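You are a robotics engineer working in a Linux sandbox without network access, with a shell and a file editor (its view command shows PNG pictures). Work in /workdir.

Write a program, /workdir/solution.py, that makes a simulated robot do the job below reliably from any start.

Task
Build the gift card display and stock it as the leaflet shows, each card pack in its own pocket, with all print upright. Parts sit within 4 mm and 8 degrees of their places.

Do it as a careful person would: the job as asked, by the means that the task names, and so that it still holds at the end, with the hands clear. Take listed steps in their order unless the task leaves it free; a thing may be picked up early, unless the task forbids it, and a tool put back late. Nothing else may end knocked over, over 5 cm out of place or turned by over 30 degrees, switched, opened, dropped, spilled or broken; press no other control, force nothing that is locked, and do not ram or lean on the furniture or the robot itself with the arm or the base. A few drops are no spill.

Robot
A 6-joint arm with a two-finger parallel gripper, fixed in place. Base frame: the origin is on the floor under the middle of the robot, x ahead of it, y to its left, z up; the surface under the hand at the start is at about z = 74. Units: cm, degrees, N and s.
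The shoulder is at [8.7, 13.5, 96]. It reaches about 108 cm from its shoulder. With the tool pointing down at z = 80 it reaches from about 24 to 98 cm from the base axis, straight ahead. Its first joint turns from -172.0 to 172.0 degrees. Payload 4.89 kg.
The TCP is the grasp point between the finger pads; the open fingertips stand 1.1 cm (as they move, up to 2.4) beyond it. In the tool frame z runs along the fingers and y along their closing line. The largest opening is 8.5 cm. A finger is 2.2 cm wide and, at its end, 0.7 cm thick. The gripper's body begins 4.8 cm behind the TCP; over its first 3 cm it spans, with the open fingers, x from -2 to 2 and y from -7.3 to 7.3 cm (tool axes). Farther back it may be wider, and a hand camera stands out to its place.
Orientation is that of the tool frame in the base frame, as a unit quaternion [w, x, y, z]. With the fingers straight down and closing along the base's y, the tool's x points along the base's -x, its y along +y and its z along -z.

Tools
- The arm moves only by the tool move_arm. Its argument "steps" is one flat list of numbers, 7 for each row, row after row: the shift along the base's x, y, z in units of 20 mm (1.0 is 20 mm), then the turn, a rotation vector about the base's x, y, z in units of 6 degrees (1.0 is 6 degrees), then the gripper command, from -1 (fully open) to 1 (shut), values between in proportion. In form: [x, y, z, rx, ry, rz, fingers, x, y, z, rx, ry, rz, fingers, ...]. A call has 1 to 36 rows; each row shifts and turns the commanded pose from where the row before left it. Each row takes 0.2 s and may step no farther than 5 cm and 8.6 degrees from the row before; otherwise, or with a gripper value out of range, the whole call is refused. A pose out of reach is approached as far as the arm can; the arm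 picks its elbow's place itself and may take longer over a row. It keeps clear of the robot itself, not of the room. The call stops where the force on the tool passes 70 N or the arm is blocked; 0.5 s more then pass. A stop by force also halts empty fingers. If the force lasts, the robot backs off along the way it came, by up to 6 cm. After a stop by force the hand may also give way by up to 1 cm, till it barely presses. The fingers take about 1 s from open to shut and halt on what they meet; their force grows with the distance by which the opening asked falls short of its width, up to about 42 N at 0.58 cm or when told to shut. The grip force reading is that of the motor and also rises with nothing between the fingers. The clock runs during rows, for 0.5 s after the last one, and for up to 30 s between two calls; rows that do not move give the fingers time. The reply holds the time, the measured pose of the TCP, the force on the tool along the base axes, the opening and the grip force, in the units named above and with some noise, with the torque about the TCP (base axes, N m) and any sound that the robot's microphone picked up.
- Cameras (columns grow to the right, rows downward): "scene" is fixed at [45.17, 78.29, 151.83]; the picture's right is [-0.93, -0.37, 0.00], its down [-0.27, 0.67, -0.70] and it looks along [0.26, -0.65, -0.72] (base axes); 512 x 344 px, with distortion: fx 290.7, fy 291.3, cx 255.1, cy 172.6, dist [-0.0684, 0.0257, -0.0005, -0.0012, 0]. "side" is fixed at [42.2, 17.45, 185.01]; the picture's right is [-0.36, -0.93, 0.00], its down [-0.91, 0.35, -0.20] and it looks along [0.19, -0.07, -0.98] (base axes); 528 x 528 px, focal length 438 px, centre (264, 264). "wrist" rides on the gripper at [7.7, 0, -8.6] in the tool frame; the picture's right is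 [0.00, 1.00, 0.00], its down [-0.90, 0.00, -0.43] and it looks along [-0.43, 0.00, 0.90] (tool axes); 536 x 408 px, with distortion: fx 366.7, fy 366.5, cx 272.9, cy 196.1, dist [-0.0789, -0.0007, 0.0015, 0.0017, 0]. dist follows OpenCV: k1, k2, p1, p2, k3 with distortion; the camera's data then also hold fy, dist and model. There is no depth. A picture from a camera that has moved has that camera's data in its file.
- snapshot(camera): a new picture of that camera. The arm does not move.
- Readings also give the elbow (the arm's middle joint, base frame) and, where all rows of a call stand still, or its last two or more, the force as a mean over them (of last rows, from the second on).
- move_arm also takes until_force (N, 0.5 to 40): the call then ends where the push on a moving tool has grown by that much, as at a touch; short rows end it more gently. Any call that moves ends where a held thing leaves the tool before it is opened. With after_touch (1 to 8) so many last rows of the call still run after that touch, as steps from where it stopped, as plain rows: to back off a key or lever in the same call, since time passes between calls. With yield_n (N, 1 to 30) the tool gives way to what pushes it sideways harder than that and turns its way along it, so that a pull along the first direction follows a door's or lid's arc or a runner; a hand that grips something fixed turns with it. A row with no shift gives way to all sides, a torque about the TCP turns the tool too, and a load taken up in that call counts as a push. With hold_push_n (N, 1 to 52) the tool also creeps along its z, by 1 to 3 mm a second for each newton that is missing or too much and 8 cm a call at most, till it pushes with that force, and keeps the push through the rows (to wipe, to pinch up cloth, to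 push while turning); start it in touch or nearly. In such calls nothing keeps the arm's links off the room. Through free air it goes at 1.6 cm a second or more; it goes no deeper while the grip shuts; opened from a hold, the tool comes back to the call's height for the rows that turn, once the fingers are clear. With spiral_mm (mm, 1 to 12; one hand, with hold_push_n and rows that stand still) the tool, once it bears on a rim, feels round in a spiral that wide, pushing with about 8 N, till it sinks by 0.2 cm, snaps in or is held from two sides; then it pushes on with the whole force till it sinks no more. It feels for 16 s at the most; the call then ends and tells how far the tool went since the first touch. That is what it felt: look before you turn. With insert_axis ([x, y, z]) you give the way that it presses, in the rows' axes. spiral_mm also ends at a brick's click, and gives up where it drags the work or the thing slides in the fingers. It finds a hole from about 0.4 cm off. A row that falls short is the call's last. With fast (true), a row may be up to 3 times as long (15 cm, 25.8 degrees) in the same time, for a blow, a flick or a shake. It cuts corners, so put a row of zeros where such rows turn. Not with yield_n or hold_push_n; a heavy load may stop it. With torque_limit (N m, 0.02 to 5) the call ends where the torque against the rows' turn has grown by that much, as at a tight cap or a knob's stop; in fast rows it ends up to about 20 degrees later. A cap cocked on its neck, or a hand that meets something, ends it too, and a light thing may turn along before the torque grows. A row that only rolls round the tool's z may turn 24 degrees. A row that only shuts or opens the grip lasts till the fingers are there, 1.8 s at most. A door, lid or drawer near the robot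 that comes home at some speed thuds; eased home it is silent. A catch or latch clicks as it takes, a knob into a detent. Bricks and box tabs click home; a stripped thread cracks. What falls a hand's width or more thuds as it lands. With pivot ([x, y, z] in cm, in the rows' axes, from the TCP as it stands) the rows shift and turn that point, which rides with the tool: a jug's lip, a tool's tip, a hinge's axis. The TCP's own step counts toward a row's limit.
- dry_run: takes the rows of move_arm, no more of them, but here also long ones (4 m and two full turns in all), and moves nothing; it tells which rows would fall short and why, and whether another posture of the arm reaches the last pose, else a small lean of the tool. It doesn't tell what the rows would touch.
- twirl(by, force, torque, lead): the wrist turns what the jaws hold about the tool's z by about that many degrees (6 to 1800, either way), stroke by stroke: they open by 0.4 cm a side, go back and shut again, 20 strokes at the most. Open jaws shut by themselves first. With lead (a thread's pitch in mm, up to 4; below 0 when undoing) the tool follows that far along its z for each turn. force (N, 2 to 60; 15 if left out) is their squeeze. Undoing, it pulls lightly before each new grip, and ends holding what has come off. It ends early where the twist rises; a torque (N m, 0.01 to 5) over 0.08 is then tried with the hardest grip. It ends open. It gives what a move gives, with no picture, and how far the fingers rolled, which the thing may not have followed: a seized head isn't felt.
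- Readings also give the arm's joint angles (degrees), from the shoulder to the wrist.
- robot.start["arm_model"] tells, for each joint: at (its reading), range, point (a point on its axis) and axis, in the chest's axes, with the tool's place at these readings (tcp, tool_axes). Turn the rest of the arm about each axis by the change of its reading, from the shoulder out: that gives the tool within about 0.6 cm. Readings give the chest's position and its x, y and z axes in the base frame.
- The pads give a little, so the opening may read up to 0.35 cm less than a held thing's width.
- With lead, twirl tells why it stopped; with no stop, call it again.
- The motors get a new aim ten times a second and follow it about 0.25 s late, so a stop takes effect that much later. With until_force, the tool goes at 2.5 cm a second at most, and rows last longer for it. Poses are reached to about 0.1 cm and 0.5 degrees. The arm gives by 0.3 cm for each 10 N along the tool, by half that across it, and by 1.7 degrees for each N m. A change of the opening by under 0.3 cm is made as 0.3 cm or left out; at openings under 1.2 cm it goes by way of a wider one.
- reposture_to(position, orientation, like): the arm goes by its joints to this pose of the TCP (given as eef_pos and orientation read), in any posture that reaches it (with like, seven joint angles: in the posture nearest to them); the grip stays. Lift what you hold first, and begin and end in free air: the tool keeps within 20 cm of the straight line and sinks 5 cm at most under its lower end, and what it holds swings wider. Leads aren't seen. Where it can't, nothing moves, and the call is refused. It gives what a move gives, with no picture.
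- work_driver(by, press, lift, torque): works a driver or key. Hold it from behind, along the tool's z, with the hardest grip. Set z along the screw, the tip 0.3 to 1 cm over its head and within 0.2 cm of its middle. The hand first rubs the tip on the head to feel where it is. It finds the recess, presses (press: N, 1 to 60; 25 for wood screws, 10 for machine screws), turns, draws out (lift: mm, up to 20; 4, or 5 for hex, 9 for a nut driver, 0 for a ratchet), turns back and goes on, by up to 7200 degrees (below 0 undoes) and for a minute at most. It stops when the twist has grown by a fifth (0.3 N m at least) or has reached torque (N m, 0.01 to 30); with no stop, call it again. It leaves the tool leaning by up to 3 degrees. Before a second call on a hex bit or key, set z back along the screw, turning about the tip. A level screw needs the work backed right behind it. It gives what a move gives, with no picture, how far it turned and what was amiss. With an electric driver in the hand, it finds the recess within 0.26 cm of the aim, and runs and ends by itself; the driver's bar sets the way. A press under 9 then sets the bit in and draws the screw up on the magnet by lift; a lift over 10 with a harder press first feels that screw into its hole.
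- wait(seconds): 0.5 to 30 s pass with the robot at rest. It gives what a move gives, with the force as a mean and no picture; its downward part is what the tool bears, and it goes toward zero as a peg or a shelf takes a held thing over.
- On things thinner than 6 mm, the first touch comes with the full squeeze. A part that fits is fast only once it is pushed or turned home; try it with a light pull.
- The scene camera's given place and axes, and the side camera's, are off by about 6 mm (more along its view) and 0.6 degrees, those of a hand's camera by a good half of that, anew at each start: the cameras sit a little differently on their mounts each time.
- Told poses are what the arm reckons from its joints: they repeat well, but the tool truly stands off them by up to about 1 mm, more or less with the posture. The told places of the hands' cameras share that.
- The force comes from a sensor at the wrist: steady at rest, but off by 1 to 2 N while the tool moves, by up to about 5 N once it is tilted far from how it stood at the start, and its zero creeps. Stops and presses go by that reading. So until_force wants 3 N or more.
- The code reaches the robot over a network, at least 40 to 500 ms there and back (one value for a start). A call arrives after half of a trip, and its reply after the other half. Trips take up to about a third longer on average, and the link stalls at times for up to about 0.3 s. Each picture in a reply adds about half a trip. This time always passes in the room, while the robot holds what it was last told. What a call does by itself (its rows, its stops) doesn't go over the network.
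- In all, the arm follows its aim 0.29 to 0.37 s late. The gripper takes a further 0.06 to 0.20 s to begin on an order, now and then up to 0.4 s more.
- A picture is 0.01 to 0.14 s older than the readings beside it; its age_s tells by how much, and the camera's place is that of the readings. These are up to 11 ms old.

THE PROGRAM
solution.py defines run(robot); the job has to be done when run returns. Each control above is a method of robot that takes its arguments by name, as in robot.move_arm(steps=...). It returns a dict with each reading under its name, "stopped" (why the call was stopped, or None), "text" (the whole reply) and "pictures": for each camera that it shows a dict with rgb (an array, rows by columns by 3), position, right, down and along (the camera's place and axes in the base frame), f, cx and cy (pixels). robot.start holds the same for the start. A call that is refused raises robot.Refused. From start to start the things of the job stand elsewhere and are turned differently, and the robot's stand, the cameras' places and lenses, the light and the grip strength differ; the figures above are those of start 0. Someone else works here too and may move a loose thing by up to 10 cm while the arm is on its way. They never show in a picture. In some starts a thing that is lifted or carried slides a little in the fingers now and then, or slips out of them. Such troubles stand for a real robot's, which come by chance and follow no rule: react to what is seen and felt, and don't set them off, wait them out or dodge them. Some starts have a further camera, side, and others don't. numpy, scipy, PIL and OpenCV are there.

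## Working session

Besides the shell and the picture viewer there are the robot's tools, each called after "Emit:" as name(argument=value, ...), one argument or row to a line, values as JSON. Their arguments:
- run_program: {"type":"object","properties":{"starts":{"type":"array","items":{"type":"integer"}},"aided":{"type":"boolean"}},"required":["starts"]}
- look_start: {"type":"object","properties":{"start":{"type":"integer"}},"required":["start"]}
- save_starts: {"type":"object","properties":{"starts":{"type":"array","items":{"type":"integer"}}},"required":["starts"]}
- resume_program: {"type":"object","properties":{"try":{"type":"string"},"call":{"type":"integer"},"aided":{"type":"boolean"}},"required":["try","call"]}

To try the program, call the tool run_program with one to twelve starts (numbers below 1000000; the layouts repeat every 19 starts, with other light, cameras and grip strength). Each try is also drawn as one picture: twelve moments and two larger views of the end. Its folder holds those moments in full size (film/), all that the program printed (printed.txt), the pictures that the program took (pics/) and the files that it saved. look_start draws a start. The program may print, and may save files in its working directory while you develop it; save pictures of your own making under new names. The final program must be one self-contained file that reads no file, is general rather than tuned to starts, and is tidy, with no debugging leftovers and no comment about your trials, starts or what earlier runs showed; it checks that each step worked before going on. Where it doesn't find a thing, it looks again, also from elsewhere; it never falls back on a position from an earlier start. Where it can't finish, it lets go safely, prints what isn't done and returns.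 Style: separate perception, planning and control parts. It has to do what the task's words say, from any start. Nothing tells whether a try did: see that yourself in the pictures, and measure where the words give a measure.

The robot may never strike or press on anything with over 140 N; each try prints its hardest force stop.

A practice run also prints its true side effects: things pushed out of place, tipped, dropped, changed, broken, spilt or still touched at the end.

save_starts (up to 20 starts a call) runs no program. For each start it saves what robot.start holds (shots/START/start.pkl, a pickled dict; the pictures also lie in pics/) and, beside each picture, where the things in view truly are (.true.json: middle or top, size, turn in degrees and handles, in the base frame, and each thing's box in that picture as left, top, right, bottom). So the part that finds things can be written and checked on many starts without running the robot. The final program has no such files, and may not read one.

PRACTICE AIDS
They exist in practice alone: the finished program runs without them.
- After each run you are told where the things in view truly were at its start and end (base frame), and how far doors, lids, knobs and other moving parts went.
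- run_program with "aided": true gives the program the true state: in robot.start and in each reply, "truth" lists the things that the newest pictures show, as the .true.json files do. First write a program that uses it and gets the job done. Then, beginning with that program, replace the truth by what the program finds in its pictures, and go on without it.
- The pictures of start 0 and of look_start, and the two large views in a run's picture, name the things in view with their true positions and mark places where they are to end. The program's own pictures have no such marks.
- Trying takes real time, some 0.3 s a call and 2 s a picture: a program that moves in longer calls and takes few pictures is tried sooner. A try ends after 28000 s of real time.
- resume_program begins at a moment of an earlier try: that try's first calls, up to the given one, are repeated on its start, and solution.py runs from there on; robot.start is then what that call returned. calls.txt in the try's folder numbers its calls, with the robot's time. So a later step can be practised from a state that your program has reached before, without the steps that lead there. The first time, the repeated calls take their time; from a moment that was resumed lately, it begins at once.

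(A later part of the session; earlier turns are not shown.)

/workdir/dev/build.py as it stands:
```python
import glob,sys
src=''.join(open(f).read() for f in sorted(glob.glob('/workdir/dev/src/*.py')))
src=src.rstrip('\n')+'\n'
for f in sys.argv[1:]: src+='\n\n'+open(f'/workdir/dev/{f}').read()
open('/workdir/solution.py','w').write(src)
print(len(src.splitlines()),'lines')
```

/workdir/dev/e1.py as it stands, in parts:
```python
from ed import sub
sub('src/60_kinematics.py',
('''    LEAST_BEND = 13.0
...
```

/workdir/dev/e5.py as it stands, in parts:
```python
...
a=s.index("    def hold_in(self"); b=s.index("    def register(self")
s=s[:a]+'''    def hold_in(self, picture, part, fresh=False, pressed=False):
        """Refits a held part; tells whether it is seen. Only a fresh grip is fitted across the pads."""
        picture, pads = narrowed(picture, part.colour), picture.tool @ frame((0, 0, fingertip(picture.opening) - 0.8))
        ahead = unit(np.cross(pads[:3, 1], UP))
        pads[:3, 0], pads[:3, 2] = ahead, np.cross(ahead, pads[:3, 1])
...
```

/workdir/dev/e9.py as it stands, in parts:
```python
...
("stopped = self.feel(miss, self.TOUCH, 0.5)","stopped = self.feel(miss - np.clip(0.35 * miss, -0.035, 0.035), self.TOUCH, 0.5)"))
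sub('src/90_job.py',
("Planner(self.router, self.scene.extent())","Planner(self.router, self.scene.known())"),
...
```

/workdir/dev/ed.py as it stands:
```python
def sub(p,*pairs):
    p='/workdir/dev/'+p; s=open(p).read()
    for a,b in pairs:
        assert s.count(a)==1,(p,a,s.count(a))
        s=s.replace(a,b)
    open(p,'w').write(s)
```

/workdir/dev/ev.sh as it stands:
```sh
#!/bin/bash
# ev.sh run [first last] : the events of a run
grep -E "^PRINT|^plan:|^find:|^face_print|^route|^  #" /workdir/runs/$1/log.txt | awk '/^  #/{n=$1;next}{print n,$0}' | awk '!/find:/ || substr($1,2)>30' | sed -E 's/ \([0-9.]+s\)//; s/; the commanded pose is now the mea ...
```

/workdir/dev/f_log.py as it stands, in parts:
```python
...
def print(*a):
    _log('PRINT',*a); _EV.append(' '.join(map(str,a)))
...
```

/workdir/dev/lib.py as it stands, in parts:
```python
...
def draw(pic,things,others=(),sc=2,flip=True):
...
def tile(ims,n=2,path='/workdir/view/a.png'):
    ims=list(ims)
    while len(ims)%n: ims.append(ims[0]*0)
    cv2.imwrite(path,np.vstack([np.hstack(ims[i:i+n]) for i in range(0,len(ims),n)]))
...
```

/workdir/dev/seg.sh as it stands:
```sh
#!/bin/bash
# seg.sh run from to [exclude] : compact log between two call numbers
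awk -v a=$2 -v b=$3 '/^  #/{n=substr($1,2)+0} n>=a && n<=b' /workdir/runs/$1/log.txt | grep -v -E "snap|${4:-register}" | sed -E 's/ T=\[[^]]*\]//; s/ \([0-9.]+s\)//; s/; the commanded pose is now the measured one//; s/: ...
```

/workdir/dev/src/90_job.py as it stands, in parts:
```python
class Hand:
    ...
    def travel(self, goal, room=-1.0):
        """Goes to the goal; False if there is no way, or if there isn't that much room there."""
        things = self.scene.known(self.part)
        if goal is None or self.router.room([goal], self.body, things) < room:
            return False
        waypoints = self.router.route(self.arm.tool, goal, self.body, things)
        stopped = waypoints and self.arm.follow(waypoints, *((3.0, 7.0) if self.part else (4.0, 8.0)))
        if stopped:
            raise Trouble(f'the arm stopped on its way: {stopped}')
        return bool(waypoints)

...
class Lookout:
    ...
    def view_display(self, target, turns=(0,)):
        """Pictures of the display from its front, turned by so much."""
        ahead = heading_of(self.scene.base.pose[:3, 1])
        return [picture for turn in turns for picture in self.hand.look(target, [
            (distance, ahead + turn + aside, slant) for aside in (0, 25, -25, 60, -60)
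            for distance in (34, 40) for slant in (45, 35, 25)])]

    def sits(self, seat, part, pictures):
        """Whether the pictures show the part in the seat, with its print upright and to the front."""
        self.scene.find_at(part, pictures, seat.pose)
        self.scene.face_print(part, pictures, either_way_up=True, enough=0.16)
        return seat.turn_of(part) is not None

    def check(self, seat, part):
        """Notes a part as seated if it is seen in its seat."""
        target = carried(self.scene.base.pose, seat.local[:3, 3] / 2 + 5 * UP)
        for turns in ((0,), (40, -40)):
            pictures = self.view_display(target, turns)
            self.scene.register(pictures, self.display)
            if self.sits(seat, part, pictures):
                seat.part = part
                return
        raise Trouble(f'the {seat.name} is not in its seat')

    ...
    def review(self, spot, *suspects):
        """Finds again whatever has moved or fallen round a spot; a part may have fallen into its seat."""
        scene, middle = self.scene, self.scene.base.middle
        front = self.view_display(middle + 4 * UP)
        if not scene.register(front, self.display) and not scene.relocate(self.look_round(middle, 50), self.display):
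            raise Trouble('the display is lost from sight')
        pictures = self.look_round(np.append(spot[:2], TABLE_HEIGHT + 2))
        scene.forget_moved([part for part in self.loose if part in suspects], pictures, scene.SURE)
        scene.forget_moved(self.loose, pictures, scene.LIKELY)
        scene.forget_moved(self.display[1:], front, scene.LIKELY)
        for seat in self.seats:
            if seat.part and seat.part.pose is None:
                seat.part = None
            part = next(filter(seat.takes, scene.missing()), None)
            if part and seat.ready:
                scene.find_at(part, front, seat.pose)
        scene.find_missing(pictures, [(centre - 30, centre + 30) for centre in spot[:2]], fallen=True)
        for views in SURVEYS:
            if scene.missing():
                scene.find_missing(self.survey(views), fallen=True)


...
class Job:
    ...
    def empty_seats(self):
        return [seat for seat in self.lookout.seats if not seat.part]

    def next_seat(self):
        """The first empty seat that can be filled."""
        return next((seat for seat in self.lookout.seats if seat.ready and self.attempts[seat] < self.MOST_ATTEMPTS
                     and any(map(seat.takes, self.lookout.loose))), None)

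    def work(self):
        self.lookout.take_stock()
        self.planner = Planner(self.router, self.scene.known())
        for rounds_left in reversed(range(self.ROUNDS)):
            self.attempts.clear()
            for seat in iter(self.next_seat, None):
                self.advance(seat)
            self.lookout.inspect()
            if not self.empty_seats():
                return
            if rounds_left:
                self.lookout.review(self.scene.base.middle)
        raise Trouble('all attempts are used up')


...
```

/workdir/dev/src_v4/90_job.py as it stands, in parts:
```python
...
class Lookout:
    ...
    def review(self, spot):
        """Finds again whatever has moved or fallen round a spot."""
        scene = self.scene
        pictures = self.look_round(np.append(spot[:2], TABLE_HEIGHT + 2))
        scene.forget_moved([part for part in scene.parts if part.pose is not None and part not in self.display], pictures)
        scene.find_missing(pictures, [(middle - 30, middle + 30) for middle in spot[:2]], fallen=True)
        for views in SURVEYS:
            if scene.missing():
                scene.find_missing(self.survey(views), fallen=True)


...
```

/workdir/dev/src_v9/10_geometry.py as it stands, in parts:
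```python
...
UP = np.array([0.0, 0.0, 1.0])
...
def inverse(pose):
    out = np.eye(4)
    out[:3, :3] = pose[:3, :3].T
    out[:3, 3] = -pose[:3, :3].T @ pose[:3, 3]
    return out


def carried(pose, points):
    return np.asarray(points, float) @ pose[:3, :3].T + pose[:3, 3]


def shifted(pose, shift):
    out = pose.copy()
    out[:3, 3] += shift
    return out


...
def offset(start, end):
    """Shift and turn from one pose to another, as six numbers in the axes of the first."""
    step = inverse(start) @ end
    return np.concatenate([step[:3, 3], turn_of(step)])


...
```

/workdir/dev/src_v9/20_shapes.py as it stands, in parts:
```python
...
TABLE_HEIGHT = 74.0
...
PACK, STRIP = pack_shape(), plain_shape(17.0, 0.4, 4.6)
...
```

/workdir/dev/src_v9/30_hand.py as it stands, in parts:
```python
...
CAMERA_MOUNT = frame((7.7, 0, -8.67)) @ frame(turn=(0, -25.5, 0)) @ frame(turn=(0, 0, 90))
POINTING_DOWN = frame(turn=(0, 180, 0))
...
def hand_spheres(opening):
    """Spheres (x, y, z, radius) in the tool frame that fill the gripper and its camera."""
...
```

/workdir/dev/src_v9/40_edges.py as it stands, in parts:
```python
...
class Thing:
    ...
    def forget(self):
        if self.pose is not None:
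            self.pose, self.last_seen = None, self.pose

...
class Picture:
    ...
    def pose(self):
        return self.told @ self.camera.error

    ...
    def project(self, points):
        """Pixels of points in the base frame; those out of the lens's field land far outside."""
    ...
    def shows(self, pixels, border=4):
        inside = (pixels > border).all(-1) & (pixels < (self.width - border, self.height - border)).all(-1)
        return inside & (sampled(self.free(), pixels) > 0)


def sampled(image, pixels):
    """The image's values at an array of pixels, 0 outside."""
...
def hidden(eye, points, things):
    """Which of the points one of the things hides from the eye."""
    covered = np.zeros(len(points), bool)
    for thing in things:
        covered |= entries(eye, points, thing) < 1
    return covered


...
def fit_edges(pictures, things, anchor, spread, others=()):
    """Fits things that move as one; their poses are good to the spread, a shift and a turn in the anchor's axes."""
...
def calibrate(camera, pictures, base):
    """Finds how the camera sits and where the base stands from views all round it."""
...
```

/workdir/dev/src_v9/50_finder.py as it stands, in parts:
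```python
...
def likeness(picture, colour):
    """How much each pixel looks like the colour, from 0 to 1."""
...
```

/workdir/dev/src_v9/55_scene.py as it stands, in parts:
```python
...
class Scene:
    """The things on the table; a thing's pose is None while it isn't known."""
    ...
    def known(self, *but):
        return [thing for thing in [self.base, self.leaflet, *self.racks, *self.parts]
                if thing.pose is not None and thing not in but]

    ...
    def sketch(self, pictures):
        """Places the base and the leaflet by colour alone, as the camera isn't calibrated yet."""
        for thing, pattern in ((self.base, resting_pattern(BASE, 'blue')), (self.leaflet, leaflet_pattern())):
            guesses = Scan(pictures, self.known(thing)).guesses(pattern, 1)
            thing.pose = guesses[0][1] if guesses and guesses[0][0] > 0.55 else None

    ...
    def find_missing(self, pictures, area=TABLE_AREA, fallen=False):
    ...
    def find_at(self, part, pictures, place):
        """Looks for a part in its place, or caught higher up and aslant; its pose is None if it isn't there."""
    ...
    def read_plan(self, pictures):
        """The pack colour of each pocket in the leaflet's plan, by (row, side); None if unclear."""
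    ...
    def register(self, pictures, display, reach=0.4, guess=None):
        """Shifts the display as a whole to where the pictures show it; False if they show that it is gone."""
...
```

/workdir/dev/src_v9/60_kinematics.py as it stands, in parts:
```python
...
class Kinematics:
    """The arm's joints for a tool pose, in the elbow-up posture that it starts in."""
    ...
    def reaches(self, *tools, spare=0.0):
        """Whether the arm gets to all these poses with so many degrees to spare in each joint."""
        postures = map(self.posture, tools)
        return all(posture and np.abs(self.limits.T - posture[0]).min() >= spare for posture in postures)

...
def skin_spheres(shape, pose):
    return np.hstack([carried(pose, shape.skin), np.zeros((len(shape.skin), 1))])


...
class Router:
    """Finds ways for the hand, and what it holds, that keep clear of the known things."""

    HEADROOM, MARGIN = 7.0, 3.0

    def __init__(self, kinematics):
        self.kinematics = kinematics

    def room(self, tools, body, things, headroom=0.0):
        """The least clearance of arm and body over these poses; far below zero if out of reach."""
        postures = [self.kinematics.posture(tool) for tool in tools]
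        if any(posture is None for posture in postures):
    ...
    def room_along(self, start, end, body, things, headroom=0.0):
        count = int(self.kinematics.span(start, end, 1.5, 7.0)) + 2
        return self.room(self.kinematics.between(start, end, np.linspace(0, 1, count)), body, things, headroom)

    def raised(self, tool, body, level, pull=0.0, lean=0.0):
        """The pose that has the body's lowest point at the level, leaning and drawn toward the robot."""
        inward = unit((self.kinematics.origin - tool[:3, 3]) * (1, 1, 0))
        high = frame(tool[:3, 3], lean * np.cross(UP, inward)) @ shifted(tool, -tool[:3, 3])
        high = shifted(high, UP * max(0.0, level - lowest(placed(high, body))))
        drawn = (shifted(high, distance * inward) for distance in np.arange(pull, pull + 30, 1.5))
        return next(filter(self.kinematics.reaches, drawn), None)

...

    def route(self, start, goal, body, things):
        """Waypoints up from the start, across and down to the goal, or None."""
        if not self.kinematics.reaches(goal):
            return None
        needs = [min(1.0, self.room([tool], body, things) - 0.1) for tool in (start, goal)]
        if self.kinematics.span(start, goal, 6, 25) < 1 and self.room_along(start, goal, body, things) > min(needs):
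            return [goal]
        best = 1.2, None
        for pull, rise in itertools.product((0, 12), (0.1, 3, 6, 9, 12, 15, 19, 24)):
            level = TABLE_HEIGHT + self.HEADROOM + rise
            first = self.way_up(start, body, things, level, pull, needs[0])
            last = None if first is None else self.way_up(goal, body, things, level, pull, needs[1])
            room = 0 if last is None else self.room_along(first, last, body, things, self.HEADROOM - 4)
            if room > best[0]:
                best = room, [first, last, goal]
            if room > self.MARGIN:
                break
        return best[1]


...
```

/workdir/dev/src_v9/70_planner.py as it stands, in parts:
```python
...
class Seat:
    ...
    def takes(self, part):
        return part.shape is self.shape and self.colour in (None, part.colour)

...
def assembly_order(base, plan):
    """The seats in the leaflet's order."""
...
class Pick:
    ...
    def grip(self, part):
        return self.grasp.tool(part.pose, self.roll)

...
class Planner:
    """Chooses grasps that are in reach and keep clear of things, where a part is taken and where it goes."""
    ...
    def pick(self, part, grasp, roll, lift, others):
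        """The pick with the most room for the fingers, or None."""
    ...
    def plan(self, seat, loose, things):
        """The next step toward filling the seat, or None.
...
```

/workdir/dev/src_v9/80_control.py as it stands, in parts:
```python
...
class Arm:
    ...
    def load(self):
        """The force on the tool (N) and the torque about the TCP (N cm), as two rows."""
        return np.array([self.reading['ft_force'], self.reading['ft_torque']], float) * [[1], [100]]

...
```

View /workdir/view/a.png

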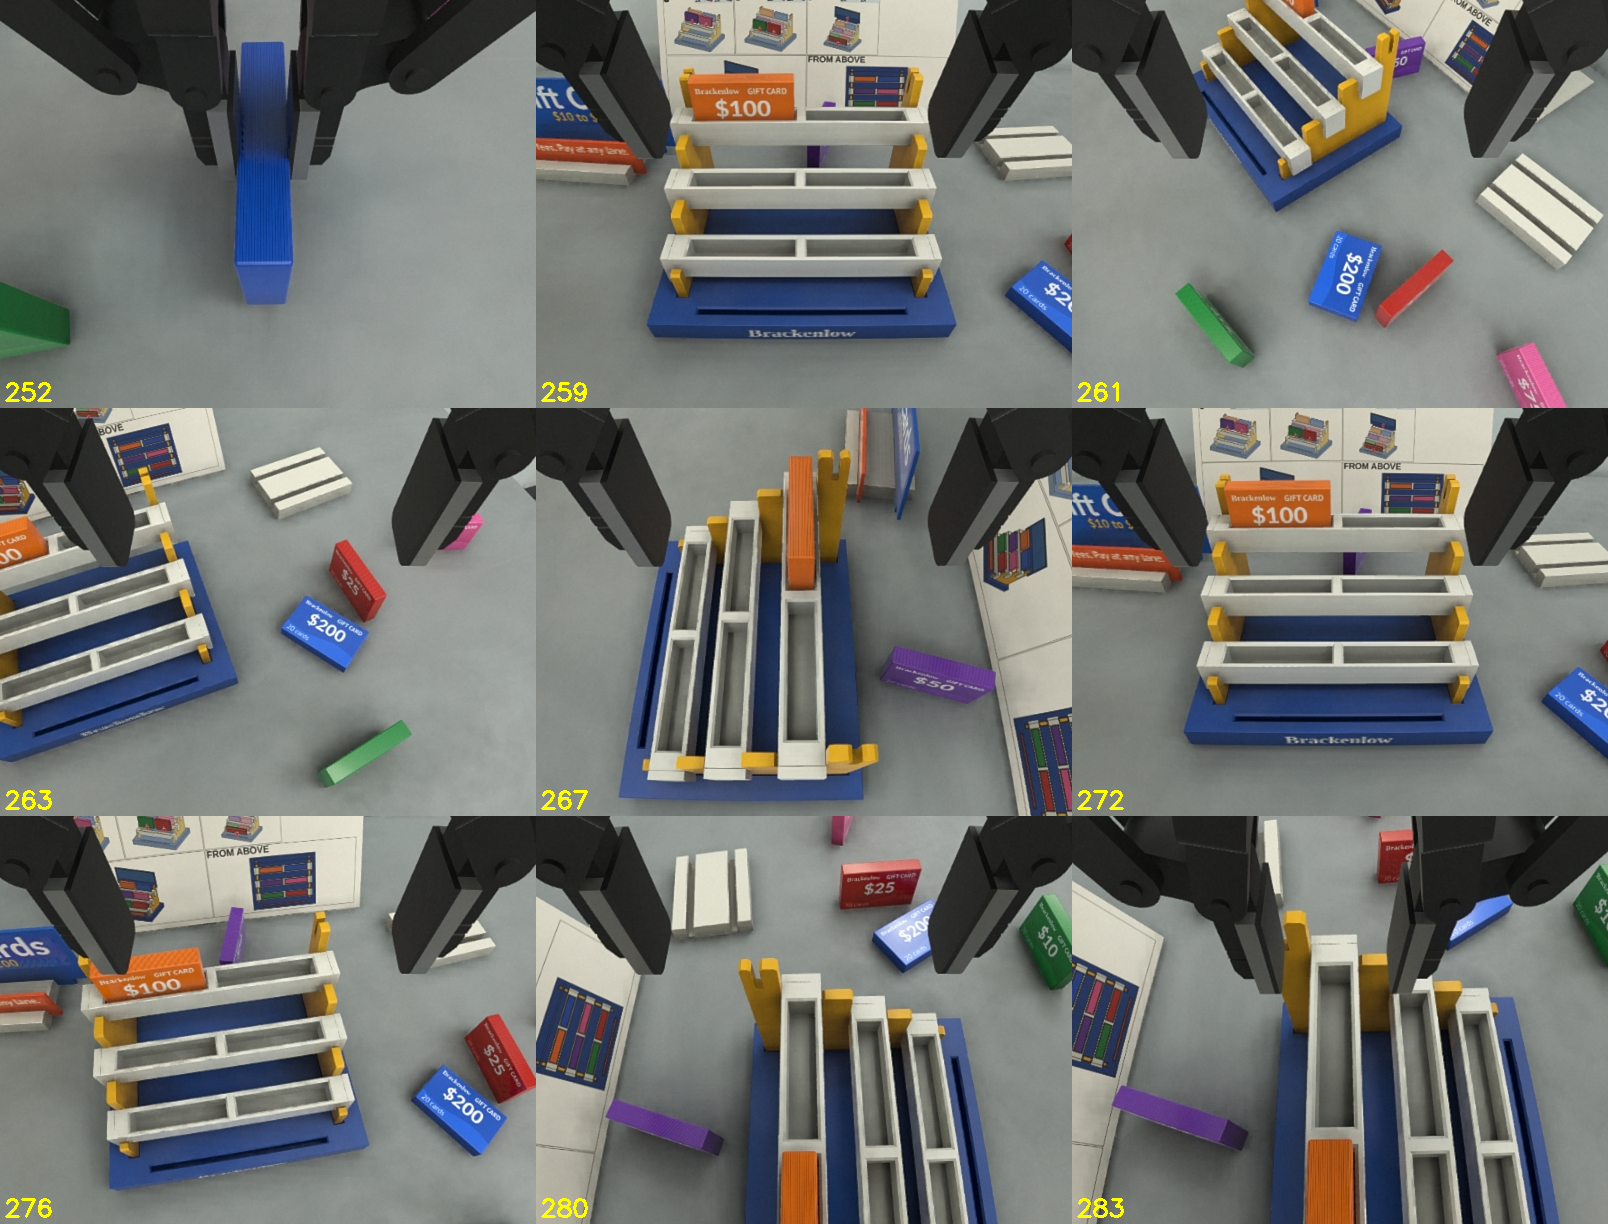

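```bash
cd /workdir/dev && head -8 lib.py && cat > t41.py <<'EOF'
from lib import *
import json,os
from PIL import Image
D='/workdir/runs/028_start156/pics'
fs=sorted(glob.glob(D+'/*_wrist.json'),key=lambda f:int(os.path.basename(f).split('_')[0]))
sc=Scene()
def pic(f):
    if isinstance(f,int): f=f'{D}/{f:03d}_wrist.json'
    d=json.load(open(f)); d['rgb']=np.array(Image.open(f[:-4]+'png').convert('RGB')); return Picture(d,sc.camera,8.5)
P=[pic(f) for f in fs[1:14]]
sc.sketch(P[:9]); print(calibrate(sc.camera,P,sc.base)); sc.leaflet.pose=None; sc.find_missing(P)
seats=assembly_order(sc.base,sc.read_plan(P)); used=[]
for s in seats[:6]:
    p=next(p for p in sc.parts if s.takes(p) and p not in used); used.append(p); p.pose=s.pose; s.part=p
blue=next(p for p in sc.parts if p.name=='blue pack'); blue.forget(); seat=seats[6]
import lib
def share(th,pics):
    pts=carried(th.pose,th.shape.core); sh=[]
    for p in pics:
        px=p.project(pts); seen=p.shows(px)&~hidden(p.pose[:3,3],pts,sc.known(th)); sh+=list(sampled(likeness(p,th.colour),px[seen]))
    return np.mean(sh)
ims=[]
for ns in ([259],[272],[292],[312],[272,274],[272,274,278],[272,276]):
    pics=[pic(n) for n in ns]; sc.register(pics[:1],[sc.base]+used)
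    sc.find_at(blue,pics,seat.pose)
    if blue.pose is None: print(ns,None); continue
    f=fit_edges(pics,[blue],blue.level,(0.02,)*6,sc.known(blue))
    print(ns,np.round(offset(seat.pose,blue.pose),2),round(f.merit,2),round(f.expected),'colour',round(share(blue,pics),2))
    if len(ims)<2: ims.append(draw(pics[0],[blue],sc.known(blue),sc=2)[:400,300:1000])
    blue.forget()
tile(ims,2)
pickle.dump([(t.name,t.pose) for t in sc.known()],open('/tmp/sc156.pkl','wb'))
EOF
OMP_NUM_THREADS=1 python t41.py
```

```text
import glob,sys,types,pickle,numpy as np,cv2
src=''.join(open(f).read() for f in sorted(glob.glob('/workdir/dev/src/*.py')))
open('/workdir/dev/sol.py','w').write(src)
from sol import *
import sol
np.set_printoptions(precision=3,suppress=True,linewidth=170)
def from_truth(t):
    return frame((t['centre'][0],t['centre'][1],t['foot_top_z'][0]),(0,0,t['yaw']))
True
[259] [-0.23 -0.06  1.63  0.07  0.3  -0.03] 1.06 54 colour 0.4
[272] [-0.11  0.13  1.36  1.84  0.35 -0.14] 1.08 56 colour 0.47
[292] [-0.06  0.14  1.3   1.26  0.2  -0.04] 1.08 55 colour 0.47
[312] [-0.17  0.12  1.39  2.14  0.3  -0.14] 1.07 53 colour 0.44
[272, 274] None
[272, 274, 278] None
[272, 276] None
```

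View /workdir/view/a.png

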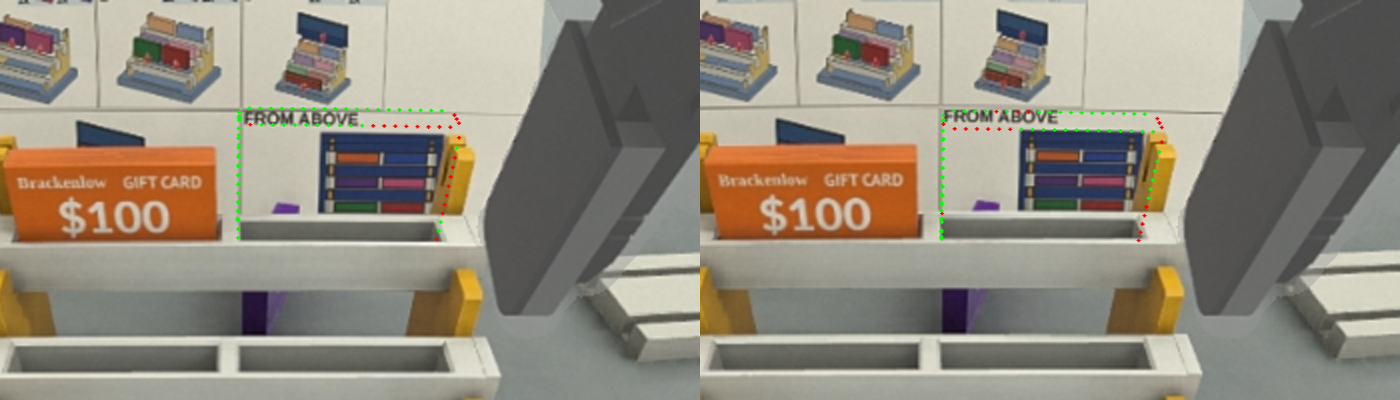

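```bash
cd /workdir/dev && PYTHONPATH=. python - <<'EOF'
from ed import sub
sub('src/90_job.py',
('''    def sits(self, seat, part, pictures):
''','''    def view_seat(self, seat, turns):
        return self.view_display(carried(self.scene.base.pose, seat.local[:3, 3] / 2 + 5 * UP), turns)

    def sits(self, seat, part, pictures):
'''),
('''        target = carried(self.scene.base.pose, seat.local[:3, 3] / 2 + 5 * UP)
        for turns in ((0,), (40, -40)):
            pictures = self.view_display(target, turns)
''','''        for turns in ((0,), (40, -40)):
            pictures = self.view_seat(seat, turns)
'''),
('''        """Finds again whatever has moved or fallen round a spot; a part may have fallen into its seat."""
''','''        """Finds again whatever has moved or fallen round a spot.

        A part may have fallen into its seat. Side views must bear that out, as what is behind can mimic it.
        """
'''),
('''                scene.find_at(part, front, seat.pose)
''','''                scene.find_at(part, front, seat.pose)
                if part.pose is not None:
                    scene.find_at(part, front + self.view_seat(seat, (40, -40)), seat.pose)
'''),
('''    def next_seat(self):
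        """The first empty seat that can be filled."""
        return next((seat for seat in self.lookout.seats if seat.ready and self.attempts[seat] < self.MOST_ATTEMPTS
                     and any(map(seat.takes, self.lookout.loose))), None)
''','''    def next_seat(self, may_skip):
        """The first empty seat if it can be filled; with leave to skip, the first that can."""
        return next((seat for seat in self.empty_seats()[:None if may_skip else 1] if seat.ready
                     and self.attempts[seat] < self.MOST_ATTEMPTS and any(map(seat.takes, self.lookout.loose))), None)
'''),
('''            for seat in iter(self.next_seat, None):
''','''            while seat := self.next_seat(may_skip=not rounds_left):
'''))
EOF
python --version; python build.py; python unused.py | head -1
cd /workdir/runs/028_start154 && python - <<'EOF'
import json,glob,os,numpy as np
fs=sorted(glob.glob('pics/*_wrist.json'),key=lambda f:int(os.path.basename(f).split('_')[0]))
for i,f in enumerate(fs):
    d=json.load(open(f)); p=np.array(d['position']); a=np.array(d['along'])
    hit=p+a*(76-p[2])/a[2]
    if 96<=i<122: print(i,os.path.basename(f)[:-11],*np.round(p).astype(int),'>',*np.round(hit[:2]).astype(int),end=' | ')
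EOF
cat /workdir/dev/t25.py
```

```text
Python 3.13.15
2105 lines
120
96 353 96 23 90 > 94 17 | 97 356 97 23 92 > 93 16 | 98 360 96 23 90 > 94 17 | 99 365 96 23 89 > 94 18 | 100 371 54 7 103 > 81 7 | 101 373 91 -11 108 > 93 16 | 102 375 74 13 113 > 93 16 | 103 377 82 40 108 > 93 16 | 104 380 89 7 101 > 94 18 | 105 383 89 7 91 > 92 13 | 106 387 89 7 90 > 92 13 | 107 389 73 -8 98 > 73 2 | 108 395 73 -8 96 > 73 1 | 109 398 73 -8 94 > 73 0 | 110 405 51 4 105 > 81 4 | 111 407 96 12 91 > 94 54 | 112 410 96 15 88 > 94 50 | 113 414 96 19 86 > 94 49 | 114 416 85 -14 102 > 84 58 | 115 419 85 -14 100 > 84 53 | 116 423 85 -14 96 > 85 42 | 117 429 57 7 109 > 91 7 | 118 431 89 29 95 > 89 38 | 119 434 90 30 91 > 91 37 | 120 439 91 30 92 > 91 37 | 121 441 69 -3 94 > 69 6 | # plain plans on all layouts
from lib import *
import time
PLAN={(2,-1):'orange',(2,1):'blue',(1,-1):'purple',(1,1):'pink',(0,-1):'green',(0,1):'red'}
st=pickle.load(open('/workdir/shots/0/start.pkl','rb'))
for s,T in pickle.load(open('truths.pkl','rb')):
    T=[Thing(n,SH.get(n,PACK),'',p) for n,p in T]
    base=[t for t in T if t.shape is BASE]
    if not base or len(T)<15: print(s,'incomplete',len(T)); continue
    for t in T:
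        if t.shape is PACK: t.colour=t.name.split()[0]
        if t.shape in(HEADER,STRIP) and t.pose[0,1]<0: t.pose=t.pose@HALF_TURN
    P=Planner(Router(Kinematics(st)),T); seats=assembly_order(base[0],PLAN); done=[]; out=[]; t0=time.time()
    for seat in seats:
        steps=[]
        for k in range(4):
            tr=P.plan(seat,[t for t in T if t not in done and t.shape in (PACK,SHELF,SIDE,HEADER,STRIP)],T)
            if tr is None: steps.append('NONE'); break
            steps.append(f'{angle_between(tr.pick.grip(tr.part)[:3,2],-UP):.0f}'+(f'r{tr.pick.roll}' if tr.pick.roll else ''))
            tr.part.pose=tr.seat.pose@tr.turn
            if tr.seat is seat: seat.part=tr.part; done.append(tr.part); break
        out.append('>'.join(steps))
    print(s,' '.join(out),f'{time.time()-t0:.0f}s',flush=True)
```

Emit:
save_starts(
  starts=[154],
)

```text
shots/154: start.pkl, pics/000_scene.true.json, pics/000_wrist.true.json, pics/000_side.true.json
```

```bash
cd /workdir/dev && cat > t42.py <<'EOF'
from lib import *
import json,os
from PIL import Image
D='/workdir/runs/028_start154/pics'
fs=sorted(glob.glob(D+'/*_wrist.json'),key=lambda f:int(os.path.basename(f).split('_')[0]))
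sc=Scene()
def pic(f):
    if isinstance(f,int): f=f'{D}/{f:03d}_wrist.json'
    d=json.load(open(f)); d['rgb']=np.array(Image.open(f[:-4]+'png').convert('RGB')); return Picture(d,sc.camera,8.5)
P=[pic(f) for f in fs[1:14]]
sc.sketch(P[:9]); print(calibrate(sc.camera,P,sc.base)); sc.leaflet.pose=None; sc.find_missing(P)
st=pickle.load(open('/workdir/shots/154/start.pkl','rb')); K=Kinematics(st); R=Router(K); PL=Planner(R,sc.known())
seats=assembly_order(sc.base,sc.read_plan(P)); used=[]
for s in seats[:10]:
    p=next(p for p in sc.parts if s.takes(p) and p not in used); used.append(p); p.pose=s.pose; s.part=p
seat=seats[10]; loose=[p for p in sc.parts if p not in used]
print('leaflet',sc.leaflet.middle,'origin',K.origin)
for k in range(3):
    tr=PL.plan(seat,loose,sc.known()); part=tr.part; pick=tr.pick; others=sc.known(part)
    start=shifted(pick.grip(part),pick.lift*UP); hold=pick.grasp.hold
    body=np.vstack([hand_spheres(1.6),skin_spheres(PACK,hold)])
    drop=PL.drop(part,hold,1.6,seat.pose@tr.turn,others); goal=shifted(seat.pose@tr.turn,(drop.hover+2.2)*UP)@inverse(hold)
    print('grasp',offset(POINTING_DOWN,pick.grasp.tips),pick.roll,'cam',(start@CAMERA_MOUNT)[:3,3],'rooms',R.room([start],body,others),R.room([goal],body,others),'route',R.route(start,goal,body,others) is not None)
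    for rise in (0.1,3,6,9,12,15,19,24):
        level=TABLE_HEIGHT+7+rise; out=[]
        for pull in (0,8,12,20):
            for lean in (0,18,36):
                h=R.raised(start,body,level,pull,lean); out.append(None if h is None else round(float(R.room_along(start,h,body,others)),1))
        if k==0: print(rise,*out)
    PL.failures[part,pick.grasp]+=1
EOF
OMP_NUM_THREADS=1 python t42.py; cd /workdir/runs/028_start154; python - <<'EOF'
import cv2,numpy as np
ims=[]
for n in (353,371,375):
    im=np.ascontiguousarray(cv2.imread(f'pics/{n}_wrist.png')[::-1,::-1]); cv2.putText(im,str(n),(4,400),0,0.8,(0,255,255),2); ims.append(im)
cv2.imwrite('/workdir/view/a.png',np.hstack(ims))
EOF
```

```text
True
leaflet [107.337   5.434  87.409] origin [ 5.99 -0.02 95.99]
grasp [  -0.     0.    -3.8   -0.    -0.  -180. ] 0 cam [90.407  9.139 90.253] rooms 1.095022951879275 0.9418221003445323 route True
0.1 1.1 0.4 -0.7 -0.9 -1.0 -1.0 -1.0 -1.0 -1.0 -1.0 -0.9 -0.9
3 1.1 0.7 0.0 -0.8 -0.9 -1.0 -0.9 -0.9 -1.0 -1.0 -0.9 -0.9
6 1.1 0.9 0.4 -0.3 -0.6 -0.8 -0.9 -1.0 -1.0 -0.9 -1.0 -1.0
9 0.9 0.9 0.6 0.0 -0.2 -0.7 -0.6 -0.7 -1.0 -0.9 -1.0 -1.0
12 1.0 0.9 0.8 0.4 0.2 -0.3 -0.3 -0.4 -0.7 -0.9 -0.9 -0.9
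15 0.9 1.0 0.8 0.6 0.4 0.1 -0.1 -0.1 -0.5 -0.9 -0.9 -0.9
19 0.8 1.0 0.9 0.7 0.5 0.3 0.4 0.1 -0.1 -0.6 -0.7 -0.9
24 0.7 1.0 0.9 0.7 0.6 0.5 0.6 0.4 0.2 -0.3 -0.4 -0.5
grasp [-0.   0.  -3.8  0.   0.   0. ] 0 cam [96.474 23.293 90.253] rooms 1.095022951879275 0.9418221003445323 route True
grasp [  -2.6    0.    -3.8   -0.    -0.  -180. ] 0 cam [89.383  6.749 90.253] rooms 0.4535322636648089 0.9418221003445234 route True
```

View /workdir/view/a.png

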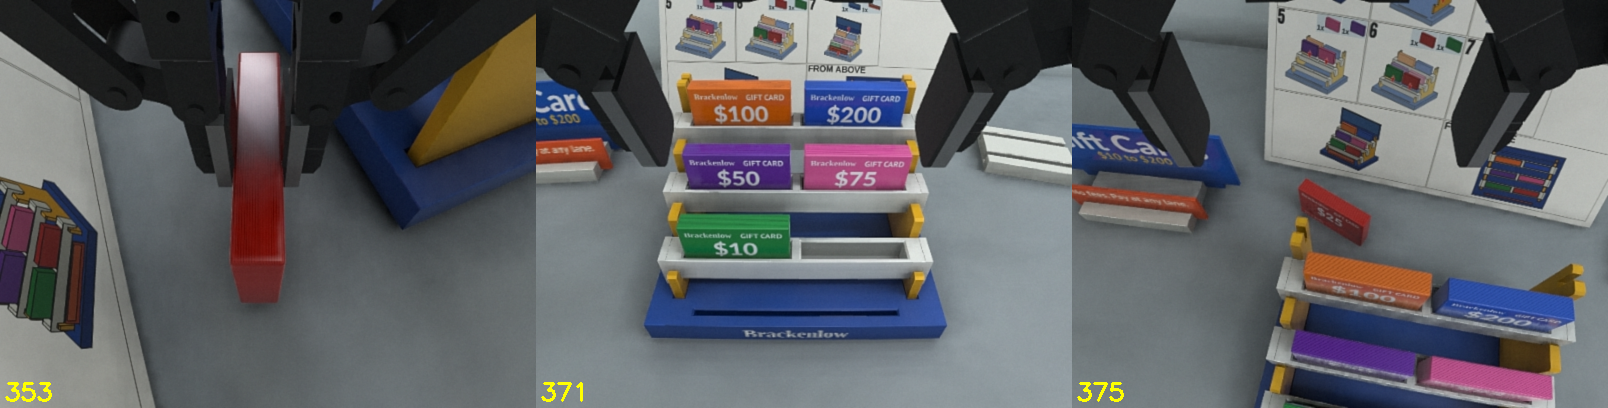

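```bash
cd /workdir/dev && PYTHONPATH=. python - <<'EOF'
from ed import sub
sub('src/60_kinematics.py',
('''    def route(self, start, goal, body, things):
        """Waypoints up from the start, across and down to the goal, or None."""
        if not self.kinematics.reaches(goal):
            return None
        needs = [min(1.0, self.room([tool], body, things) - 0.1) for tool in (start, goal)]
''','''    def route(self, start, goal, body, things, margin):
        """Waypoints up from the start, across and down to the goal, or None; the margin holds going up and down."""
        if not self.kinematics.reaches(goal):
            return None
        needs = [min(margin, self.room([tool], body, things) - 0.1) for tool in (start, goal)]
'''),
("HEADROOM, MARGIN = 7.0, 3.0","HEADROOM, AMPLE = 7.0, 3.0"),("if room > self.MARGIN:","if room > self.AMPLE:"))
sub('src/90_job.py',
('''        waypoints = self.router.route(self.arm.tool, goal, self.body, things)
''','''        routes = (self.router.route(self.arm.tool, goal, self.body, things, margin) for margin in (1.0, 0.5))
        waypoints = next(filter(None, routes), None)
'''))
EOF
python build.py; python unused.py | head -1; grep -n "MARGIN\|\.route(" /workdir/solution.py; python build.py f_log.py
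```

```text
2106 lines
120
716:    CELL, MARGIN = 0.5, 70
733:            self.layers[colour, height] = np.pad((total / count).astype(np.float32), self.MARGIN)
738:        margin, first = self.MARGIN, self.layer(*pattern.probes[0][:2])
1703:        routes = (self.router.route(self.arm.tool, goal, self.body, things, margin) for margin in (1.0, 0.5))
2172 lines
```

Emit:
run_program(
  starts=[154,156],
  aided=true,
)

```text
start 154: the program ran to its end; ended at 784 s after 394 calls; force stops 0; side effects: none; picture: runs/030_start154/film.png
truly, at the start (base frame, cm): stepped side middle [91.0, -24.0, 81.9], turned -105.0 degrees; stepped side middle [95.8, -25.3, 81.9], turned -105.0 degrees; card shelf middle [55.1, 30.8, 75.6], turned -150.0 degrees; card shelf middle [60.1, 8.1, 75.6], turned -103.0 degrees; card shelf middle [73.1, 33.5, 75.6], turned -73.0 degrees; green card pack middle [78.0, -11.5, 76.7], turned -151.0 degrees; red card pack middle [93.4, 16.3, 76.7], turned -113.0 degrees; purple card pack middle [59.0, -8.9, 76.7], turned 122.0 degrees; pink card pack middle [77.3, -20.3, 76.7], turned 105.0 degrees; orange card pack middle [90.2, -9.4, 76.7], turned -98.0 degrees; blue card pack middle [49.2, -27.4, 76.7], turned 98.0 degrees; orange strip middle [90.4, 39.7, 76.8], turned -86.0 degrees; header sign middle [94.7, 40.0, 79.8], turned -86.0 degrees
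truly, at the end (base frame, cm): stepped side middle [78.3, 17.1, 82.1], turned 0.0 degrees; stepped side middle [78.3, -3.1, 82.1], turned 0.0 degrees; card shelf middle [77.6, 7.0, 82.0], turned 90.0 degrees; card shelf middle [72.8, 6.9, 78.8], turned -90.0 degrees; card shelf middle [82.4, 7.0, 85.2], turned 90.0 degrees; green card pack middle [72.8, 11.7, 81.1], turned -90.0 degrees; red card pack middle [72.8, 2.0, 81.1], turned -90.0 degrees; purple card pack middle [77.7, 11.8, 84.3], turned -90.0 degrees; pink card pack middle [77.7, 2.1, 84.3], turned -90.0 degrees; orange card pack middle [82.4, 11.8, 87.5], turned -90.0 degrees; blue card pack middle [82.3, 2.2, 87.5], turned -90.0 degrees; orange strip middle [69.1, 7.0, 77.0], turned -90.0 degrees; header sign middle [85.1, 7.1, 91.5], turned -90.0 degrees; display base middle [77.5, 7.0, 75.3], turned -90.0 degrees
2 troubles; The display is built and stocked.

start 156: the program ran to its end; ended at 764 s after 401 calls; force stops 0; side effects: none; picture: runs/030_start156/film.png
truly, at the start (base frame, cm): stepped side middle [90.9, -39.3, 81.9], turned -84.0 degrees; stepped side middle [95.9, -38.7, 81.9], turned -84.0 degrees; card shelf middle [56.9, 24.2, 75.6], turned 67.0 degrees; card shelf middle [73.0, 25.3, 75.6], turned 92.0 degrees; card shelf middle [82.8, 17.5, 75.6], turned -93.0 degrees; green card pack middle [56.0, -29.0, 76.7], turned 98.0 degrees; red card pack middle [73.9, -37.5, 76.7], turned 4.0 degrees; purple card pack middle [94.1, -10.6, 76.7], turned -16.0 degrees; pink card pack middle [76.6, -51.8, 76.7], turned -107.0 degrees; orange card pack middle [71.6, -27.9, 76.7], turned -128.0 degrees; blue card pack middle [61.0, -42.1, 76.7], turned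 -4.0 degrees; orange strip middle [90.2, 19.9, 76.8], turned -96.0 degrees; header sign middle [94.5, 19.4, 79.8], turned -96.0 degrees; display base middle [77.5, -8.0, 75.3], turned -90.0 degrees
truly, at the end (base frame, cm): stepped side middle [78.3, 2.1, 82.1], turned 0.0 degrees; stepped side middle [78.3, -18.1, 82.1], turned 0.0 degrees; card shelf middle [72.8, -8.0, 78.8], turned 90.0 degrees; card shelf middle [77.6, -8.1, 82.0], turned -90.0 degrees; card shelf middle [82.4, -7.9, 85.2], turned -90.0 degrees; green card pack middle [72.9, -3.2, 81.1], turned -90.0 degrees; red card pack middle [72.8, -12.8, 81.1], turned 90.0 degrees; purple card pack middle [77.6, -3.3, 84.3], turned 90.0 degrees; pink card pack middle [77.6, -12.9, 84.3], turned -90.0 degrees; orange card pack middle [82.4, -3.1, 87.5], turned 90.0 degrees; blue card pack middle [82.4, -12.8, 87.5], turned -90.0 degrees; orange strip middle [69.1, -8.0, 77.0], turned -90.0 degrees; header sign middle [85.0, -8.0, 91.5], turned -90.0 degrees; display base middle [77.5, -8.0, 75.3], turned -90.0 degrees
1 troubles; The display is built and stocked.
```

```bash
cd /workdir/dev && ./ev.sh 030_start154 | grep -A2 -E "PRINT|route" | cut -c1-120; echo; ./ev.sh 030_start156 | grep -E "PRINT|route|blue|orange" | cut -c1-120; awk '/snapshot/{n++; if(n==72) print "snap72",$0}' ../runs/028_start156/calls.txt; sed -n 178,190p ../runs/028_start156/calls.txt | tr '\n' ';'
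```

```text
#102 PRINT the arm stopped on its way: stopped in row 6: the held thing left the tool.
#113 plan: shelf -> shelf 2 tilt 0 tips [-0. 0. -1.2 -0. -0. -180. ] roll 0
#142 plan: shelf -> shelf 3 tilt 0 tips [-0. 0. -1.2 -0. -0. -180. ] roll 0
--
#351 PRINT the strip has slipped out.
#362 find: strip at [90.5 39.1 76.8] up [0. 0.0 1. ] sup 0.8 weak 0.8 n6
#362 plan: strip -> strip tilt 0 tips [-2. 0. -3.7 -0. -0. -180. ] roll 4
#394 PRINT The display is built and stocked.

#149 plan: orange -> orange tilt 0 tips [-0. 0. -3.8 0. 0. 0. ] roll 0
#170 plan: blue -> blue tilt 0 tips [-0. 0. -3.8 0. 0. 0. ] roll 0
#180 PRINT the arm stopped on its way: stopped in row 7: the held thing left the tool.
#195 face_print: blue up [-0. 1. -0.]
#195 plan: blue -> free spot tilt 30 tips [-0. -0. -2.7 87.7 23.5 23.5] roll 0
#224 plan: blue -> blue tilt 30 tips [-0. 0. -3.8 -90. 0. -155.8] roll 0
#401 PRINT The display is built and stocked.
snap72 218 449.9 s snapshot
178 377.4 s snapshot;179 379.0 s move_arm;180 384.2 s move_arm;181 384.3 s snapshot;182 386.6 s move_arm;183 388.8 s move_arm;184 390.1 s move_arm;185 392.1 s move_arm;186 396.3 s move_arm;187 396.4 s snapshot;188 400.1 s move_arm;189 400.2 s snapshot;190 402.3 s move_arm;
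```

```bash
cd /workdir/dev && ./seg.sh 030_start156 180 195 | grep -E "find|PRINT"; sed -n 216,226p ../runs/028_start156/calls.txt | tr '\n' ';'
```

```text
PRINT Looking again, as the arm stopped on its way: stopped in row 7: the held thing left the tool.
find_at: == blue pack [0.02 0.04 1.56 -0.2 0.21 -0.05] sup 0.71 weak 0.71 of 56 n26
find_at: == blue pack None sup 0.47 weak 0.46 of 189 n26
find: blue pack at [61.4 -44.71 74.85] up [0. 1. 0.] sup 0.85 weak 0.83 of 173 n5
216 447.7 s move_arm;217 449.7 s move_arm;218 449.9 s snapshot;219 454.3 s move_arm;220 455.5 s move_arm;221 456.4 s move_arm;222 458.8 s move_arm;223 462.0 s move_arm;224 462.1 s snapshot;225 465.8 s move_arm;226 465.9 s snapshot;
```

```bash
cd /workdir/dev && python build.py && cp -r src src_v10 && cp /workdir/solution.py final_v10.py && md5sum /workdir/solution.py && tail -5 /workdir/solution.py
```

```text
2106 lines
19dd18de2f84a78b2df4c3c4a8d01487  /workdir/solution.py
        job.empty_hand()
        with suppress(Trouble):
            job.hand.rise()
        undone = ', '.join(seat.name for seat in job.empty_seats()) or 'everything'
        print(f'Stopped, as {trouble}. Not done: {undone}.')
```

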